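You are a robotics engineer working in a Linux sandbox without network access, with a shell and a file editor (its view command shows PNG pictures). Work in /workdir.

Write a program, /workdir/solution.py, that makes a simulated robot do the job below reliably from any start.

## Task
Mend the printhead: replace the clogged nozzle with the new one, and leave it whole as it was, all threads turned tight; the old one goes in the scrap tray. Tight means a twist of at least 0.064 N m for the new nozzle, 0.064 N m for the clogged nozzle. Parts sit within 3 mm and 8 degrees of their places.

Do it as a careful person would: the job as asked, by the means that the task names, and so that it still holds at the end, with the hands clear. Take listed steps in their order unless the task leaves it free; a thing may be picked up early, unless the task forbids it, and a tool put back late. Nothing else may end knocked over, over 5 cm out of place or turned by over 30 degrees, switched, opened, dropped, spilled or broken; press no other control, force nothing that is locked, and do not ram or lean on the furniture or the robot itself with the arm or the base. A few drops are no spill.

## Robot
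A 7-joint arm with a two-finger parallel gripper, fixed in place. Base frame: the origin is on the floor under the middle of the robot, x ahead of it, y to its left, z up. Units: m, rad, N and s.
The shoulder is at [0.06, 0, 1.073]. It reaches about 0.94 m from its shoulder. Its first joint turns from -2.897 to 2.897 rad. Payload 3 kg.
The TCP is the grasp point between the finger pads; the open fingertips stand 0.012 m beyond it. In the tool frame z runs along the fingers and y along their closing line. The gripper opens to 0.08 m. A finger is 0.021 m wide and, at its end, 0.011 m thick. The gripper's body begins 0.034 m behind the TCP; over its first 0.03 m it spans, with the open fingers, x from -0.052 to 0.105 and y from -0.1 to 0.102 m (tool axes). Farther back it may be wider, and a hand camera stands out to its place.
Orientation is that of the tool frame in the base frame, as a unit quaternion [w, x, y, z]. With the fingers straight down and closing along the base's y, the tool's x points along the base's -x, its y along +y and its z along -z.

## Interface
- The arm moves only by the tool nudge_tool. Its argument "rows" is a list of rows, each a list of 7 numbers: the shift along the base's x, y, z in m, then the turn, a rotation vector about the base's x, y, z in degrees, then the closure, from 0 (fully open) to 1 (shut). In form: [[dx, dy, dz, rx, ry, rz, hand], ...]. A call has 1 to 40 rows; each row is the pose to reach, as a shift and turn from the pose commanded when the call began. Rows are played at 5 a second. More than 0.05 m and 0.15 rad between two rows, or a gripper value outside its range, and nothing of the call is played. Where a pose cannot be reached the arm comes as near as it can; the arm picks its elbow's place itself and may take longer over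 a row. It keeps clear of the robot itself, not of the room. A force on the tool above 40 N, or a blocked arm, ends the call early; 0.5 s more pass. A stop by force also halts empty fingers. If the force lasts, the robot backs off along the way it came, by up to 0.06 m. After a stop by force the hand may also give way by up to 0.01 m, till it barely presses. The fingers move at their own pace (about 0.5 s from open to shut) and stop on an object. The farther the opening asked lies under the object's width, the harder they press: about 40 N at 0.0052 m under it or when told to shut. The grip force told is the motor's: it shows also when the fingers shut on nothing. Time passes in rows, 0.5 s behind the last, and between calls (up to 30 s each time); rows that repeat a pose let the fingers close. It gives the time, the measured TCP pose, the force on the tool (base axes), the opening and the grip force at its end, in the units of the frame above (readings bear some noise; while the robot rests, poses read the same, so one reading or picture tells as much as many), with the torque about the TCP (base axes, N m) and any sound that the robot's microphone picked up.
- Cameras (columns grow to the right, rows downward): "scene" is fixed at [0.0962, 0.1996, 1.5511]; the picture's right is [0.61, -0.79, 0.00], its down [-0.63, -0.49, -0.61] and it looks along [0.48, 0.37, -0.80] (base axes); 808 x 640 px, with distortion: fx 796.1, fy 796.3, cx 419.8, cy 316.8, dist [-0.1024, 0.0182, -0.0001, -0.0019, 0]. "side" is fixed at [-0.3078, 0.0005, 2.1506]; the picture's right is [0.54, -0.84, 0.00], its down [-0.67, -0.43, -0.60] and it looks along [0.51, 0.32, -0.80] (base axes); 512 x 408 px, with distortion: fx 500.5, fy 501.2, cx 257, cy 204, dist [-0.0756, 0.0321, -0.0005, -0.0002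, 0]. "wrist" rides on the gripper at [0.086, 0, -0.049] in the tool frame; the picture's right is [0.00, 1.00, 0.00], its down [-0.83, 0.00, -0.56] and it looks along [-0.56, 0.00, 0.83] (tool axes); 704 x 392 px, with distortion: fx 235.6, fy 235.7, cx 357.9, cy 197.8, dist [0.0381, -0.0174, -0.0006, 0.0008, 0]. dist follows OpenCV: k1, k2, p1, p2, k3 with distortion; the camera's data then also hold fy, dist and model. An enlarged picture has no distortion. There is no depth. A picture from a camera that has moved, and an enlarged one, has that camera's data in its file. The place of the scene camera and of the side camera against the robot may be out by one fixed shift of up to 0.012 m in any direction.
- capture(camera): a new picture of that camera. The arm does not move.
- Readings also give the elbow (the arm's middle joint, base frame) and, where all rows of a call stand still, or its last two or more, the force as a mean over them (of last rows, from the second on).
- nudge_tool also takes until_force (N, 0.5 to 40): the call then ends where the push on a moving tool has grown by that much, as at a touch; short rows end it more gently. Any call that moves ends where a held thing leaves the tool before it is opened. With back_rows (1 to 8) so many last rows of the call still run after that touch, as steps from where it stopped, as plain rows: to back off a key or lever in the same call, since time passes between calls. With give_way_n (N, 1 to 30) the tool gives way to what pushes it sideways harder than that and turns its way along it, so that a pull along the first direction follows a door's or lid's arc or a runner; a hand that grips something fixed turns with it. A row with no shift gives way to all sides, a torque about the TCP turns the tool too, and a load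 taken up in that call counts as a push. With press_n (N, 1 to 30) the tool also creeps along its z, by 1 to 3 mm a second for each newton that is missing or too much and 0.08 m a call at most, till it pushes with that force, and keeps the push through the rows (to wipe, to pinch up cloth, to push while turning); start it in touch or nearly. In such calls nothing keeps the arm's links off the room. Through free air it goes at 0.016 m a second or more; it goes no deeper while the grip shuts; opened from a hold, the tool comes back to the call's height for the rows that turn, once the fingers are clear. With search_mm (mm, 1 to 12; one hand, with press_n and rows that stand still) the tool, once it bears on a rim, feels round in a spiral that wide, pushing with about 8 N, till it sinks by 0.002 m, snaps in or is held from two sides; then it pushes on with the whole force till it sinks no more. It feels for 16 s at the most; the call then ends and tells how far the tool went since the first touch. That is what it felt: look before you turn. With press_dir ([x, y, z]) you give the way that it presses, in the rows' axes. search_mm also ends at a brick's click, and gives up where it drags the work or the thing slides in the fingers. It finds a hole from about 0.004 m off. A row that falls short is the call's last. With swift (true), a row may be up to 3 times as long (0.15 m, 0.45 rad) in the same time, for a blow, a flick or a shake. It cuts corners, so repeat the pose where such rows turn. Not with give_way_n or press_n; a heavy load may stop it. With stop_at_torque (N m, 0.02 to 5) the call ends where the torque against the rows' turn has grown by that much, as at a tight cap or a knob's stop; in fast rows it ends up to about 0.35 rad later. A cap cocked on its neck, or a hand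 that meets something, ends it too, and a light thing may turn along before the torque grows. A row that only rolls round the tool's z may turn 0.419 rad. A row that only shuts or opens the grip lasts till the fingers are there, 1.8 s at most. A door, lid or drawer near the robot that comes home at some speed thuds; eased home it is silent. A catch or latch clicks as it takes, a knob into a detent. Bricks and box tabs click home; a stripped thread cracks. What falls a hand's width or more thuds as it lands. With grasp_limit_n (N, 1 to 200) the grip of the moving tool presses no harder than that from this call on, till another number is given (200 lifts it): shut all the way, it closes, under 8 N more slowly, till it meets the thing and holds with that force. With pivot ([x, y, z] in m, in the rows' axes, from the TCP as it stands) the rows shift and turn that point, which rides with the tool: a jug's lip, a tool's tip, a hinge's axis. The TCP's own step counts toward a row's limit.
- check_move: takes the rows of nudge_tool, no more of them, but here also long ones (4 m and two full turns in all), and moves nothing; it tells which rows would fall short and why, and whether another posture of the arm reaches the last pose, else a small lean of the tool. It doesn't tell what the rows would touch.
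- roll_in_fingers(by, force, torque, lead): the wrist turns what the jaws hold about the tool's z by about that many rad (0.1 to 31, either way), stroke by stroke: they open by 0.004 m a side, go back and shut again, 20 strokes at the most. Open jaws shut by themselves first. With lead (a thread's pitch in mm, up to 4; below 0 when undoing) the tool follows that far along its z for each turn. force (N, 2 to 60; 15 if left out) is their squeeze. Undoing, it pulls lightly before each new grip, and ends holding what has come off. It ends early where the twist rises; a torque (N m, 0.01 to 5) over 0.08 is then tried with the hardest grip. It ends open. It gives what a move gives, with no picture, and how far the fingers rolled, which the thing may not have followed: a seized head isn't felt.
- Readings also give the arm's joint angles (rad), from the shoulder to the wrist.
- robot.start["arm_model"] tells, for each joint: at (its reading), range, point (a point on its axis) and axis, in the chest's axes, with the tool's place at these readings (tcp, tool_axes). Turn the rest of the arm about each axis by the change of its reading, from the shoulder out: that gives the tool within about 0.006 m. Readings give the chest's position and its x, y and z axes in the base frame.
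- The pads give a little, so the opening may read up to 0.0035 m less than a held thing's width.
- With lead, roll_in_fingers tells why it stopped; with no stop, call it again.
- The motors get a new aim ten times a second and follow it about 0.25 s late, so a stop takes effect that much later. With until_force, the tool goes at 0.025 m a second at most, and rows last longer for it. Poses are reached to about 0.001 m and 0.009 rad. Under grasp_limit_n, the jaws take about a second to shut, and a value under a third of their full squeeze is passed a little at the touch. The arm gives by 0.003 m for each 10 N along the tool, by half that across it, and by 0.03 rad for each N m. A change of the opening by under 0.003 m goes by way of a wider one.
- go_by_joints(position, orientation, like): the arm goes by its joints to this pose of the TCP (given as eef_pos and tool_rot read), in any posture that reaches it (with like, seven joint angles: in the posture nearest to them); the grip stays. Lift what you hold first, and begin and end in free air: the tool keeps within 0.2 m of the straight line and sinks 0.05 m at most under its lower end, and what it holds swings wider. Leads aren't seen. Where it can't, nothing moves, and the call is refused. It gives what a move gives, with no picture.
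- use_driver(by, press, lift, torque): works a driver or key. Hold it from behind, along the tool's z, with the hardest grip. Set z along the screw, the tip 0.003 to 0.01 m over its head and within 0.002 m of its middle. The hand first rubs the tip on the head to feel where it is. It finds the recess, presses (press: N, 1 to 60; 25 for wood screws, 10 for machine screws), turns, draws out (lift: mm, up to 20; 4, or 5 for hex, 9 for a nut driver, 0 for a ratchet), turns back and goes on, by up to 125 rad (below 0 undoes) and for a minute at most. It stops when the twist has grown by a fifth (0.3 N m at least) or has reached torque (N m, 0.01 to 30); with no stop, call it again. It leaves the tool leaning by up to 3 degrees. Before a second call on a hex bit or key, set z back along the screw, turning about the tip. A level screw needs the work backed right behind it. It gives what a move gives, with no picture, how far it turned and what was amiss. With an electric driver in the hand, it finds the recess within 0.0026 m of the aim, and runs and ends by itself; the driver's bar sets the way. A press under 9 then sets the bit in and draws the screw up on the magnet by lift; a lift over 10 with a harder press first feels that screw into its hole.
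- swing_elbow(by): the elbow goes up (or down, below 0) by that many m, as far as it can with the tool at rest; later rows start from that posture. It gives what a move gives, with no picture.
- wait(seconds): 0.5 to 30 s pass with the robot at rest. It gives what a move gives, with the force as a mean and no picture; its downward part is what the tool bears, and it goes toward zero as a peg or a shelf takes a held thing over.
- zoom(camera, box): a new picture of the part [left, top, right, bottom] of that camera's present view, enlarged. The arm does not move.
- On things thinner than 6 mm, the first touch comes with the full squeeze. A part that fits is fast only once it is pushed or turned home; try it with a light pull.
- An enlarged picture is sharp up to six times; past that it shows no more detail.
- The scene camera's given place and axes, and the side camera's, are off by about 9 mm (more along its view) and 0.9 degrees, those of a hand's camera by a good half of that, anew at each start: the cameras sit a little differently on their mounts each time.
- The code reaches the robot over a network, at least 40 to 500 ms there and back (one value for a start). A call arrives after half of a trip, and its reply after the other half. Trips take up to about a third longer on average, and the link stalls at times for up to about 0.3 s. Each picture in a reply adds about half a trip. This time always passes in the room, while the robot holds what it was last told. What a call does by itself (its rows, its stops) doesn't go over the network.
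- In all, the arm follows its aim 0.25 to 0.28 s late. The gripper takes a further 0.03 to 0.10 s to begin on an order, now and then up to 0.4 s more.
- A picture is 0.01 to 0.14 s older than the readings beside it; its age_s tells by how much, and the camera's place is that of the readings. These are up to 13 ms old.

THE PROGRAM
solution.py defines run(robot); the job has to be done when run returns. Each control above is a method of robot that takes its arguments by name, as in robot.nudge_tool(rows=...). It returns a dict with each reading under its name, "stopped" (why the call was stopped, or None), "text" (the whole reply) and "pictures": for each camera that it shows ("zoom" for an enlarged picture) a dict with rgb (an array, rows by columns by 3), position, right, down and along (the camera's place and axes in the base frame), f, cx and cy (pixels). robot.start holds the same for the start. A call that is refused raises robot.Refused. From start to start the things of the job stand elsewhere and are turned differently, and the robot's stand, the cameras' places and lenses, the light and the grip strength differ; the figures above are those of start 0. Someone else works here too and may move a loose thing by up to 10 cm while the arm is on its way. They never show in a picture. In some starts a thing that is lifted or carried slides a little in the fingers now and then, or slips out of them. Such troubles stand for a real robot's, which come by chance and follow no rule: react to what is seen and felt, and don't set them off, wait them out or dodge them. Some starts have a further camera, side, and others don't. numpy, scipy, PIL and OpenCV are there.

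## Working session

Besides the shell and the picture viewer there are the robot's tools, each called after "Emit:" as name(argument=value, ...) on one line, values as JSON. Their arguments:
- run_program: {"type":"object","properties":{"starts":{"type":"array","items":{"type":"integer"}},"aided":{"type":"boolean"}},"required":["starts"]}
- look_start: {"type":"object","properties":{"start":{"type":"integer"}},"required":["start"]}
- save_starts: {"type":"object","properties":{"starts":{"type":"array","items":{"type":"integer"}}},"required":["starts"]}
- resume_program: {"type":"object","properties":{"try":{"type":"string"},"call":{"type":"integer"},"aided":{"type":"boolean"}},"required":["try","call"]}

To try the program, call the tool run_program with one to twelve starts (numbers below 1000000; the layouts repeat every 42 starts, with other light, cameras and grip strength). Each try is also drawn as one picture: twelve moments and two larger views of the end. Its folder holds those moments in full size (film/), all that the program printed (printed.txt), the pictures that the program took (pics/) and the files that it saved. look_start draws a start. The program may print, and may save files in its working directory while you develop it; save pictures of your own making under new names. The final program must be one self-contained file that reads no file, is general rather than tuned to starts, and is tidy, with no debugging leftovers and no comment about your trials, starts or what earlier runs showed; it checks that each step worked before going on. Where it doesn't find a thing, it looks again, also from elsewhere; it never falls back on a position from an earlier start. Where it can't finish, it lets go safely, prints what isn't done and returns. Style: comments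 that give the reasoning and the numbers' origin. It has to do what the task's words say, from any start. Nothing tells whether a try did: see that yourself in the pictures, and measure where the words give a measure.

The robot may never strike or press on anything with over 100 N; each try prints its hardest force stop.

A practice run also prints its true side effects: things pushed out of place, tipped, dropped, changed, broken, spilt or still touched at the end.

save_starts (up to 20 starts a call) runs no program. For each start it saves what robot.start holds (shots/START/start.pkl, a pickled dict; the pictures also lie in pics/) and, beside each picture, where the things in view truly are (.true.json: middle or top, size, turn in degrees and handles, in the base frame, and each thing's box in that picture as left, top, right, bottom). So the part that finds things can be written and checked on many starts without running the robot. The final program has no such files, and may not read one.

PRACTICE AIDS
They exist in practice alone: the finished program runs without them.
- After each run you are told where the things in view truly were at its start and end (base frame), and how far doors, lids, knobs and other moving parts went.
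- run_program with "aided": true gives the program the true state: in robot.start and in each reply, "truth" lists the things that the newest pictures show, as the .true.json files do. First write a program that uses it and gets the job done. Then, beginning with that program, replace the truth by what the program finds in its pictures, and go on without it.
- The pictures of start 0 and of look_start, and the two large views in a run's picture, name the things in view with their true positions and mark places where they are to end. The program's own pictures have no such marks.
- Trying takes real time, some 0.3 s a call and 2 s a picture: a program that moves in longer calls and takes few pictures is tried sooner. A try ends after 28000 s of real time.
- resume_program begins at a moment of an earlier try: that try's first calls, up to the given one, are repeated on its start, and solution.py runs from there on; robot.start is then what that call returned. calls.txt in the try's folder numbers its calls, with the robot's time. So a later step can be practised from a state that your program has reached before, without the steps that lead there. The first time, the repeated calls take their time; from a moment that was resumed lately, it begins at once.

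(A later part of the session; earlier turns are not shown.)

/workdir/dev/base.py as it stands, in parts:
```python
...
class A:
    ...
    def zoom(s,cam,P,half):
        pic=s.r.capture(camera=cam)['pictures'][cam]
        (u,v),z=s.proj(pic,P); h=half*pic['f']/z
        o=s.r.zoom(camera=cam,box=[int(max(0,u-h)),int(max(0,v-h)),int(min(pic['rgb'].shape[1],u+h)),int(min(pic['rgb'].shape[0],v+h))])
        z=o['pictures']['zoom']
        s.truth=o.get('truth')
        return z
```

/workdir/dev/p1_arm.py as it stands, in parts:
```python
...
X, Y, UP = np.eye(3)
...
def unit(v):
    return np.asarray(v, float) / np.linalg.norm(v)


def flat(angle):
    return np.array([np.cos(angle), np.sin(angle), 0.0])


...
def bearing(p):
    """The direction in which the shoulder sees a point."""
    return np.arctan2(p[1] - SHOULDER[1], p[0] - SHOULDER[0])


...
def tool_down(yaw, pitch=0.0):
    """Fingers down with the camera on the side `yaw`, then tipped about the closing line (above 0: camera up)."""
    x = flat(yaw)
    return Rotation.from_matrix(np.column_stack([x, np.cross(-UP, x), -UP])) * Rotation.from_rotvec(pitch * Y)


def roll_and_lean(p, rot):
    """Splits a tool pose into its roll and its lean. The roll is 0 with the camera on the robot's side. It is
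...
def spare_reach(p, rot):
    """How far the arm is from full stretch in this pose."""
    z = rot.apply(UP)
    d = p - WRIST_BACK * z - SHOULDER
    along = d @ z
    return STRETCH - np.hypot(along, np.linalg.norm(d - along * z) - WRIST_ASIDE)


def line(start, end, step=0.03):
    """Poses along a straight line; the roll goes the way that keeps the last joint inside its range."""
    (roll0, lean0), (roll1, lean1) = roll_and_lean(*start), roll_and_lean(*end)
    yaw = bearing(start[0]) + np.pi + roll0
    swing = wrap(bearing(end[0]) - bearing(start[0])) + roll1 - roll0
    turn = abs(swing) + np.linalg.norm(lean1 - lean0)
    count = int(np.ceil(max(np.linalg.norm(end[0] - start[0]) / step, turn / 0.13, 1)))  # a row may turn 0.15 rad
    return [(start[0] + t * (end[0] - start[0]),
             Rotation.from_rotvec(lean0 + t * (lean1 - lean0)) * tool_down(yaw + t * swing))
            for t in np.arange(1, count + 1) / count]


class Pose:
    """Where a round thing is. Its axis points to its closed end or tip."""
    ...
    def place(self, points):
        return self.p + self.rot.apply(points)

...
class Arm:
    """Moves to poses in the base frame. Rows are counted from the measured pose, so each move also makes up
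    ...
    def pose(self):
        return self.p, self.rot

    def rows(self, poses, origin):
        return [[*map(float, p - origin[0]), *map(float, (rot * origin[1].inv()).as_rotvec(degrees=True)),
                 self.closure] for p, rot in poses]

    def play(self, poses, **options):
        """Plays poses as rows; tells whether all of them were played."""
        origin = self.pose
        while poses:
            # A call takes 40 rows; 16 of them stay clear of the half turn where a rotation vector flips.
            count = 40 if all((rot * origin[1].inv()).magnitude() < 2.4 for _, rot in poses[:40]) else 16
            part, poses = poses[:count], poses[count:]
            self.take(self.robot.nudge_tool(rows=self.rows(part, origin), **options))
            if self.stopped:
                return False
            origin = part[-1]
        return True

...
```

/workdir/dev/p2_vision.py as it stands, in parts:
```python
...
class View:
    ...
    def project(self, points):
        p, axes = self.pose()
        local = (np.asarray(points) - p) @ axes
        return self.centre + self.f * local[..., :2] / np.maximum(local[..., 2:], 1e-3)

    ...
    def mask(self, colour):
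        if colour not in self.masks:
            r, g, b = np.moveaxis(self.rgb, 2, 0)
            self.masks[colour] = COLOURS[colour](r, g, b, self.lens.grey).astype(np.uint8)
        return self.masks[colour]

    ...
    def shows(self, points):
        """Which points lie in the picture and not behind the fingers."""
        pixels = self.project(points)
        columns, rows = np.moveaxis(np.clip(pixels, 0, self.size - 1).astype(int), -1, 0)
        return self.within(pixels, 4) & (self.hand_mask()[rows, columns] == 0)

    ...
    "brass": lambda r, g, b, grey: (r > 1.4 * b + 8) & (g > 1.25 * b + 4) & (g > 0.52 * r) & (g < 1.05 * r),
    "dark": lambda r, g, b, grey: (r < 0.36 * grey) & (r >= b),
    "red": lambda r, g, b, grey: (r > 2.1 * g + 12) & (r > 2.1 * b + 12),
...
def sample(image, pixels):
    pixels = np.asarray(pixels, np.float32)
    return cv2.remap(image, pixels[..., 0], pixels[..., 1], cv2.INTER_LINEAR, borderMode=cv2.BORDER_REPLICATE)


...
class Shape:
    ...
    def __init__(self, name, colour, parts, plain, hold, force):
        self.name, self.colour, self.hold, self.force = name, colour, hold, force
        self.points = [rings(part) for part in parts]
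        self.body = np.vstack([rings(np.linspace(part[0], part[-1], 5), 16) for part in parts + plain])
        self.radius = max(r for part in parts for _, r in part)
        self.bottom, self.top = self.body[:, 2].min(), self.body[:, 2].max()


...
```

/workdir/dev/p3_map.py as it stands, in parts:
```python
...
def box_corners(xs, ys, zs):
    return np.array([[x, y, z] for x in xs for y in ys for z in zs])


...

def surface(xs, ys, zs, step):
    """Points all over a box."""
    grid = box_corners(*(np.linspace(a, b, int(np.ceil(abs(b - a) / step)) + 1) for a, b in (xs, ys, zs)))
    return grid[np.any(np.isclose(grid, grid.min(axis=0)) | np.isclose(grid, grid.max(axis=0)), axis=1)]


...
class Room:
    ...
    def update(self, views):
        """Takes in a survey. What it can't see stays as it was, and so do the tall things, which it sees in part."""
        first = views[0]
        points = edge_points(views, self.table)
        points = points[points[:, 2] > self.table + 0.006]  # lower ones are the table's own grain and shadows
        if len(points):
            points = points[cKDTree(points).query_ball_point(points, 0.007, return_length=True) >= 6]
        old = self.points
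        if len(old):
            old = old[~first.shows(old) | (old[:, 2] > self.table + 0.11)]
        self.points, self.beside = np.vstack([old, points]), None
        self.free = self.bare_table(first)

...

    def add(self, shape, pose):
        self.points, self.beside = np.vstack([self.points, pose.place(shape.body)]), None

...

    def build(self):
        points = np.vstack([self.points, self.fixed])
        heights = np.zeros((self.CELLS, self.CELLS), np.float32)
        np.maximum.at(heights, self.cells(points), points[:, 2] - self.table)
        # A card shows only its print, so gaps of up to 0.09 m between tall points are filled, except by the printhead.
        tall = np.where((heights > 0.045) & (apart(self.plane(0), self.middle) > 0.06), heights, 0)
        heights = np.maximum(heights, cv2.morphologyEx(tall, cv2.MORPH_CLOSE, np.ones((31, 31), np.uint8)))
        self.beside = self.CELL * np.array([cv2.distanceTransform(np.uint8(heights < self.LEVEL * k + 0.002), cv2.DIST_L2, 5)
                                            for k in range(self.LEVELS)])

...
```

View /workdir/c.png

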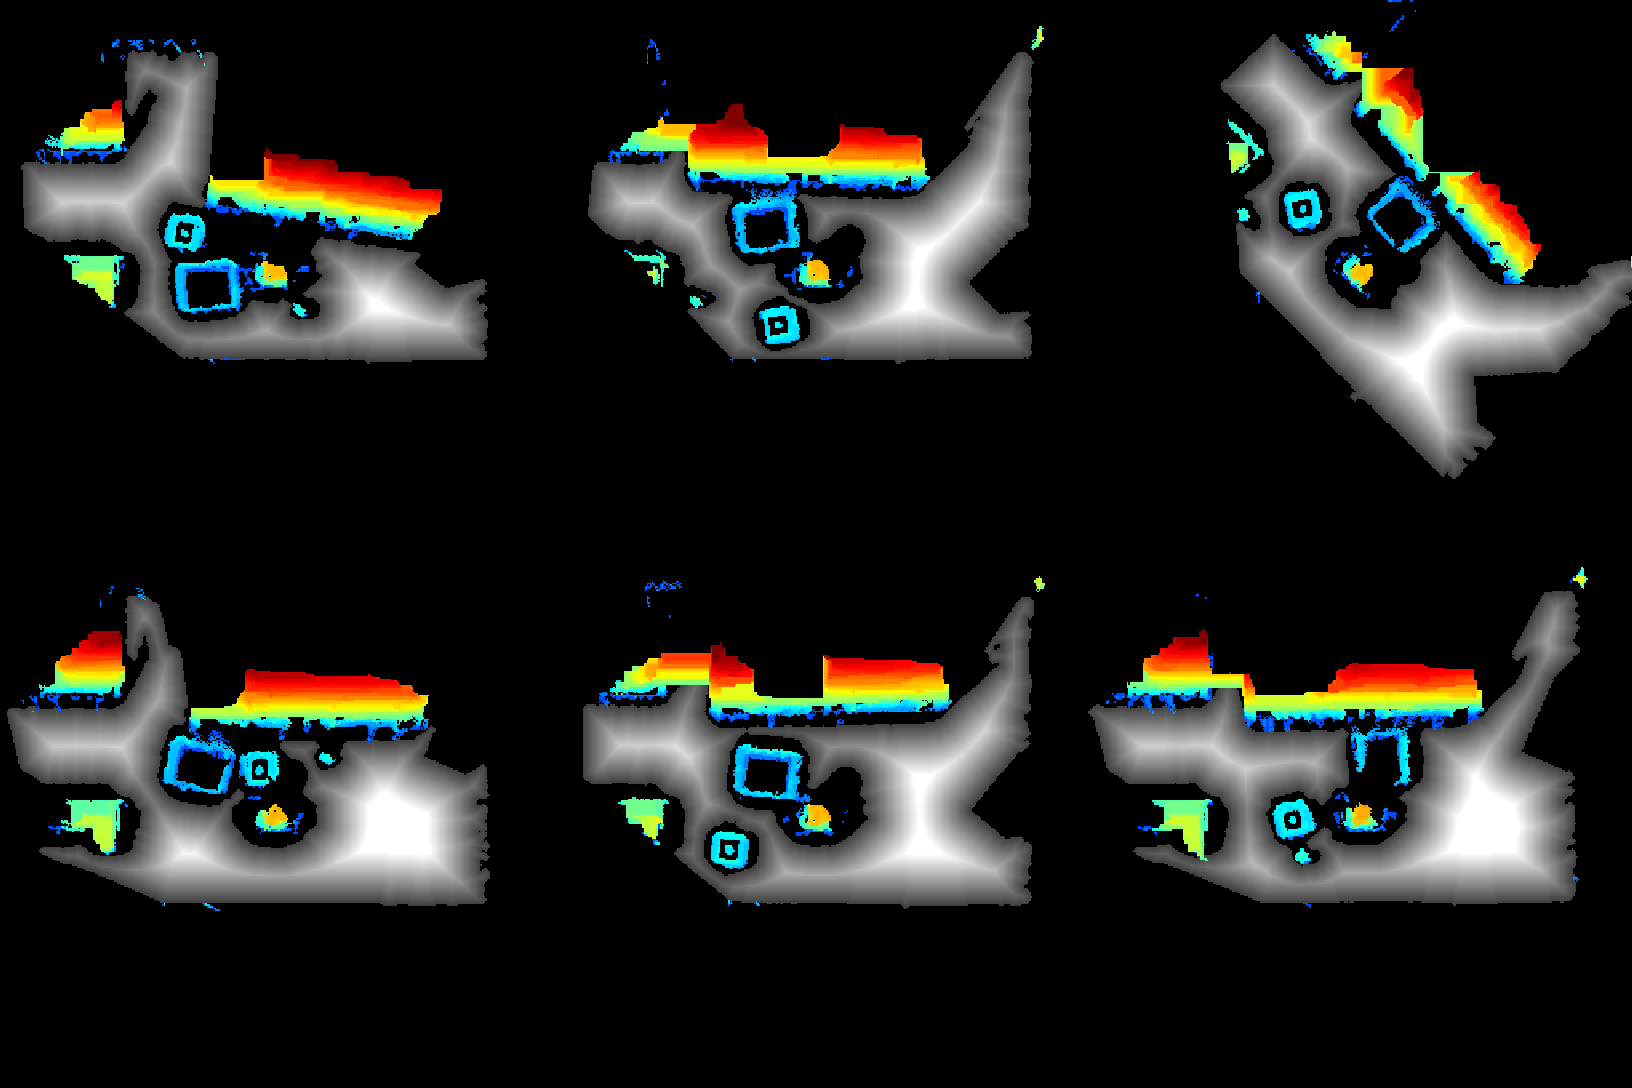

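```bash
cd /workdir; python3 - <<'E'
s=open('/workdir/dev/p3_map.py').read()
a=s.index("        # A card shows only its print"); b=s.index("        self.beside = self.CELL * np.array")
s=s[:a]+s[b:]
s=s.replace('''        self.beside = self.CELL * np.array([cv2.distanceTransform(np.uint8(heights < self.LEVEL * k + 0.002), cv2.DIST_L2, 5)
                                            for k in range(self.LEVELS)])''','''        levels = (np.uint8(heights < self.LEVEL * (k + 0.5)) for k in range(self.LEVELS))
        self.beside = self.CELL * np.array([cv2.distanceTransform(empty, cv2.DIST_L2, 5) for empty in levels])''')
s=s.replace('''        old = self.points
        if len(old):
            old = old[~first.shows(old) | (old[:, 2] > self.table + 0.11)]
        self.points, self.beside = np.vstack([old, points]), None
''','''        old = self.points[~first.shows(self.points)]
        self.points, self.beside = np.vstack([old, points, *cards(points, self.table)]), None
''').replace('"""Takes in a survey. What it can\'t see stays as it was, and so do the tall things, which it sees in part."""','"""Takes in a survey; what it can\'t see stays as it was."""')
s=s.replace('''def surface(xs''','''def cards(points, table):
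    """A card shows only its print, and that in part. Large steep planes are filled in, up to a card's 0.27 m."""
    points, random = points[points[:, 2] > table + 0.03], np.random.default_rng(0)
    while len(points) > 400:
        a, b, c = points[random.integers(len(points), size=(3, 200))]
        normals = np.cross(b - a, c - a) + 1e-12
        normals /= np.linalg.norm(normals, axis=1, keepdims=True)
        close = np.abs(points @ normals.T - (a * normals).sum(axis=1)) < 0.004
        inside = close[:, close.sum(axis=0).argmax()]
        card, points = points[inside], points[~inside]
        middle = card.mean(axis=0)
        normal = np.linalg.svd(card - middle, full_matrices=False)[2][2]
        if len(card) < 400 or abs(normal[2]) > 0.7:
            return
        sideways = unit(np.cross(normal, UP))
        slope = np.cross(sideways, normal) / np.cross(sideways, normal)[2]
        left, right = np.percentile((card - middle) @ sideways, [0.5, 99.5])
        if right - left > 0.15 and np.ptp(np.percentile(card[:, 2], [5, 95])) > 0.05:
            spots = box_corners(np.arange(left - 0.01, right + 0.01, 0.004), np.arange(0, 0.27, 0.006), [0])
            yield middle + spots[:, :1] * sideways + (spots[:, 1:2] + table - middle[2]) * slope


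def surface(xs''')
a=s.index("    def add(self, shape, pose):"); b=s.index("    def build(self):")
s=s[:a]+'''    def add(self, points):
        self.points, self.beside = np.vstack([self.points, points]), None

    def erase(self, points):
        """Takes a thing out, with the 7 mm by which a survey's points scatter about it."""
        self.points, self.beside = self.points[cKDTree(points).query(self.points)[0] > 0.007], None

'''+s[b:]
s+='''

class Tray:
    """The scrap tray: 0.1 by 0.085 m, its rim 0.022 m and its floor 0.004 m above the table."""

    HALF, RIM, FLOOR = np.array([0.05, 0.0425]), 0.022, 0.004

    def __init__(self, middle, yaw):
        self.pose = Pose(middle, Rotation.from_rotvec(yaw * UP))
        x, y = self.HALF
        box = surface((-x, x), (-y, y), (0.008, self.RIM), 0.004)
        self.walls = self.pose.place(box[np.any(np.isclose(np.abs(box[:, :2]), self.HALF), axis=1)])

    @classmethod
    def seen_in(cls, views, room):
        """The red patch of the tray's size, seen from above at half its height; a part of it may be hidden."""
        plane = room.plane(room.table + cls.RIM / 2)
        shown = np.array([view.shows(plane) for view in views])
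        red = np.array([sample(view.mask("red"), view.project(plane)) > 0 for view in views]) & shown
        labels, count = ndimage.label(ndimage.binary_closing(2 * red.sum(axis=0) > shown.sum(axis=0), iterations=2))
        for label in 1 + np.argsort(-np.bincount(labels.ravel())[1:])[:3]:
            corners = cv2.boxPoints(cv2.minAreaRect(np.float32(plane[labels == label][:, :2])))
            short, long = sorted(np.diff(corners[:3], axis=0), key=np.linalg.norm)
            if np.all(np.abs(np.linalg.norm([long, short], axis=1) - 2 * cls.HALF - 0.004) < 0.018):
                return cls([*corners.mean(axis=0), room.table], np.arctan2(long[1], long[0]))
        return None

    def holds(self, points):
        local = self.pose.rot.inv().apply(points - self.pose.p)
        return np.all(np.abs(local[:, :2]) < self.HALF + 0.003) and local[:, 2].min() < self.RIM - 0.008

    def still_there(self, view):
        floor = self.pose.place(box_corners(*(np.linspace(-h, h, 12) * 0.85 for h in self.HALF), [self.RIM / 2]))
        floor = floor[view.shows(floor)]
        return len(floor) < 20 or sample(view.mask("red"), view.project(floor)[None]).mean() > 0.75
'''
open('/workdir/dev/p3_map.py','w').write(s)
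s=open('/workdir/dev/p2_vision.py').read()
s=s.replace("(r < 0.36 * grey) & (r >= b)","(np.maximum(r, g) < 0.36 * grey) & (b < r + 3)")
s=s.replace("np.linspace(part[0], part[-1], 5), 16)","np.linspace(part[0], part[-1], 6), 16)")
open('/workdir/dev/p2_vision.py','w').write(s)
s=open('/workdir/dev/p1_arm.py').read()
s=s.replace('''def line(start''','''def within_reach(p, rot):
    """The pose, drawn toward the robot as far as is needed."""
    return p - flat(bearing(p)) * 1.15 * max(0.0, 0.003 - spare_reach(p, rot)), rot


def line(start''')
s=s.replace('''    def play(self, poses''','''    def can_reach(self, p, rot):
        poses = line(self.pose, (p, rot))
        reply = self.robot.check_move(rows=self.rows(poses[::-1][::3][::-1], self.pose))
        print("CHECK", reply)
        return True

    def play(self, poses''')
open('/workdir/dev/p1_arm.py','w').write(s)
E
cat > dev/t_check.py <<'E'
def run(robot):
    a=Arm(robot)
    c=np.array([0.48,0.556,0.836]); b=bearing(c)
    for yaw,pitch in ((b,70),(b+1.57,70),(b-1.57,70),(b+0.8,70),(b+np.pi,-30),(b+3,70)):
        rot=tool_down(yaw,np.radians(pitch)); poses=line(a.pose,(c,rot))
        r=robot.check_move(rows=a.rows(poses[::-1][::3][::-1],a.pose))
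        print(round(yaw-b,2),pitch,np.round(roll_and_lean(c,rot)[0],2),len(poses),r if yaw==b else r['text'])
    r=robot.check_move(rows=a.rows([(c+[.3,0,0],tool_down(b+3))],a.pose)); print(r)
    o=robot.zoom(camera='wrist',box=[300,100,380,180])['pictures']['zoom']; print({k:(v.shape if k=='rgb' else v) for k,v in o.items()})
    o=robot.zoom(camera='wrist',box=[300,100,500,300])['pictures']['zoom']; print(o['rgb'].shape)
E
cat dev/p1_arm.py dev/t_check.py > solution.py
```

```text
(no output)
```

Emit:
run_program(starts=[0], aided=true)

```text
start 0: the program ran to its end; ended at 3 s after 9 calls; force stops 0; side effects: none; picture: runs/014_start0/film.png
truly, at the start (base frame, m): new nozzle middle [0.529, 0.484, 0.76], turned -152.0 degrees; heater cover middle [0.48, 0.556, 0.818], turned 0.0 degrees; clogged nozzle middle [0.48, 0.556, 0.821], turned 0.0 degrees; scrap tray top [0.357, 0.529, 0.744], turned -175.0 degrees; desk lamp middle [0.68, -0.24, 1.128], turned -70.0 degrees
truly, at the end (base frame, m): new nozzle middle [0.529, 0.484, 0.76], turned -152.0 degrees; heater cover middle [0.48, 0.556, 0.818], turned 0.0 degrees; clogged nozzle middle [0.48, 0.556, 0.821], turned 0.0 degrees; scrap tray top [0.357, 0.529, 0.744], turned -175.0 degrees; desk lamp middle [0.68, -0.24, 1.128], turned -70.0 degrees
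)', 'would fall short': 'row 13, 14 (row 13: joint 5 at its end (1 is at the shoulder); short by 0.011 m and 0.105 rad; no clear posture reaches the last pose from here; it does with the tool turned by [0.052, 0.07, 0.244] rad about the base axes)', 'truth': [{'name': 'new nozzle', 'centre': [0.529, 0.484, 0.76], 'size': [0.016, 0.016, 0.041], 'yaw': -152.0, 'tilt': 0, 'foot_top_z': [0.74, 0.781]}, {'name': 'heater cover', 'centre': [0.48, 0.556, 0.818], 'size': [0.032, 0.034, 0.04], 'yaw': 0.0, 'tilt': 0, 'foot_top_z': [0.798, 0.838]}, {'name': 'clogged nozzle', 'centre': [0.48, 0.556, 0.821], 'size': [0.016, 0.016, 0.041], 'yaw': 0.0, 'tilt': 0, 'foot_top_z': [0.8, 0.841]}, {'name': 'scrap tray', 'top': [0.357, 0.529, 0.744], 'size': [0.094, 0.079], 'yaw': -175.0}, {'name': 'desk lamp', 'centre': [0.68, -0.24, 1.128], 'size': [0.17, 0.374, 0.456], 'yaw': -70.0, 'tilt': 0, 'foot_top_z': [0.9, 1.356]}], 'pictures': {}}
1.57 70 -1.57 16 every row is in reach
-1.57 70 1.57 29 every row is in reach
0.8 70 -2.34 21 every row is in reach
3.14 -30 -0.0 16 every row is in reach
3.0 70 -0.14 16 would fall short: row 5, 6 (row 5: the arm is stretched; short by 0.034 m and 0.105 rad; no clear posture reaches the last pose from here)
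{'stopped': None, 'text': 'would fall short: row 1 (row 1: the arm is stretched; short by 0.115 m and 0.157 rad; no clear posture reaches the last pose from here)', 'would fall short': 'row 1 (row 1: the arm is stretched; short by 0.115 m and 0.157 rad; no clear posture reaches the last pose from here)', 'truth': [{'name': 'new nozzle', 'centre': [0.529, 0.484, 0.76], 'size': [0.016, 0.016, 0.041], 'yaw': -152.0, 'tilt': 0, 'foot_top_z': [0.74, 0.781]}, {'name': 'heater cover', 'centre': [0.48, 0.556, 0.818], 'size': [0.032, 0.034, 0.04], 'yaw': 0.0, 'tilt': 0, 'foot_top_z': [0.798, 0.838]}, {'name': 'clogged nozzle', 'centre': [0.48, 0.556, 0.821], 'size': [0.016, 0.016, 0.041], 'yaw': 0.0, 'tilt': 0, 'foot_top_z': [0.8, 0.841]}, {'name': 'scrap tray', 'top': [0.357, 0.529, 0.744], 'size': [0.094, 0.079], 'yaw': -175.0}, {'name': 'desk lamp', 'centre': [0.68, -0.24, 1.128], 'size': [0.17, 0.374, 0.456], 'yaw': -70.0, 'tilt': 0, 'foot_top_z': [0.9, 1.356]}], 'pictures': {}}
{'position': array([0.38  , 0.1338, 1.1004]), 'right': array([0.001 , 1.    , 0.0017]), 'down': array([ 0.827 , -0.0018,  0.5622]), 'along': array([ 0.5622,  0.0009, -0.827 ]), 'f': 1158.7, 'cx': 439.8, 'cy': 477.5, 'age_s': 0.092, 'rgb': (390, 704, 3)}
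(390, 704, 3)
```

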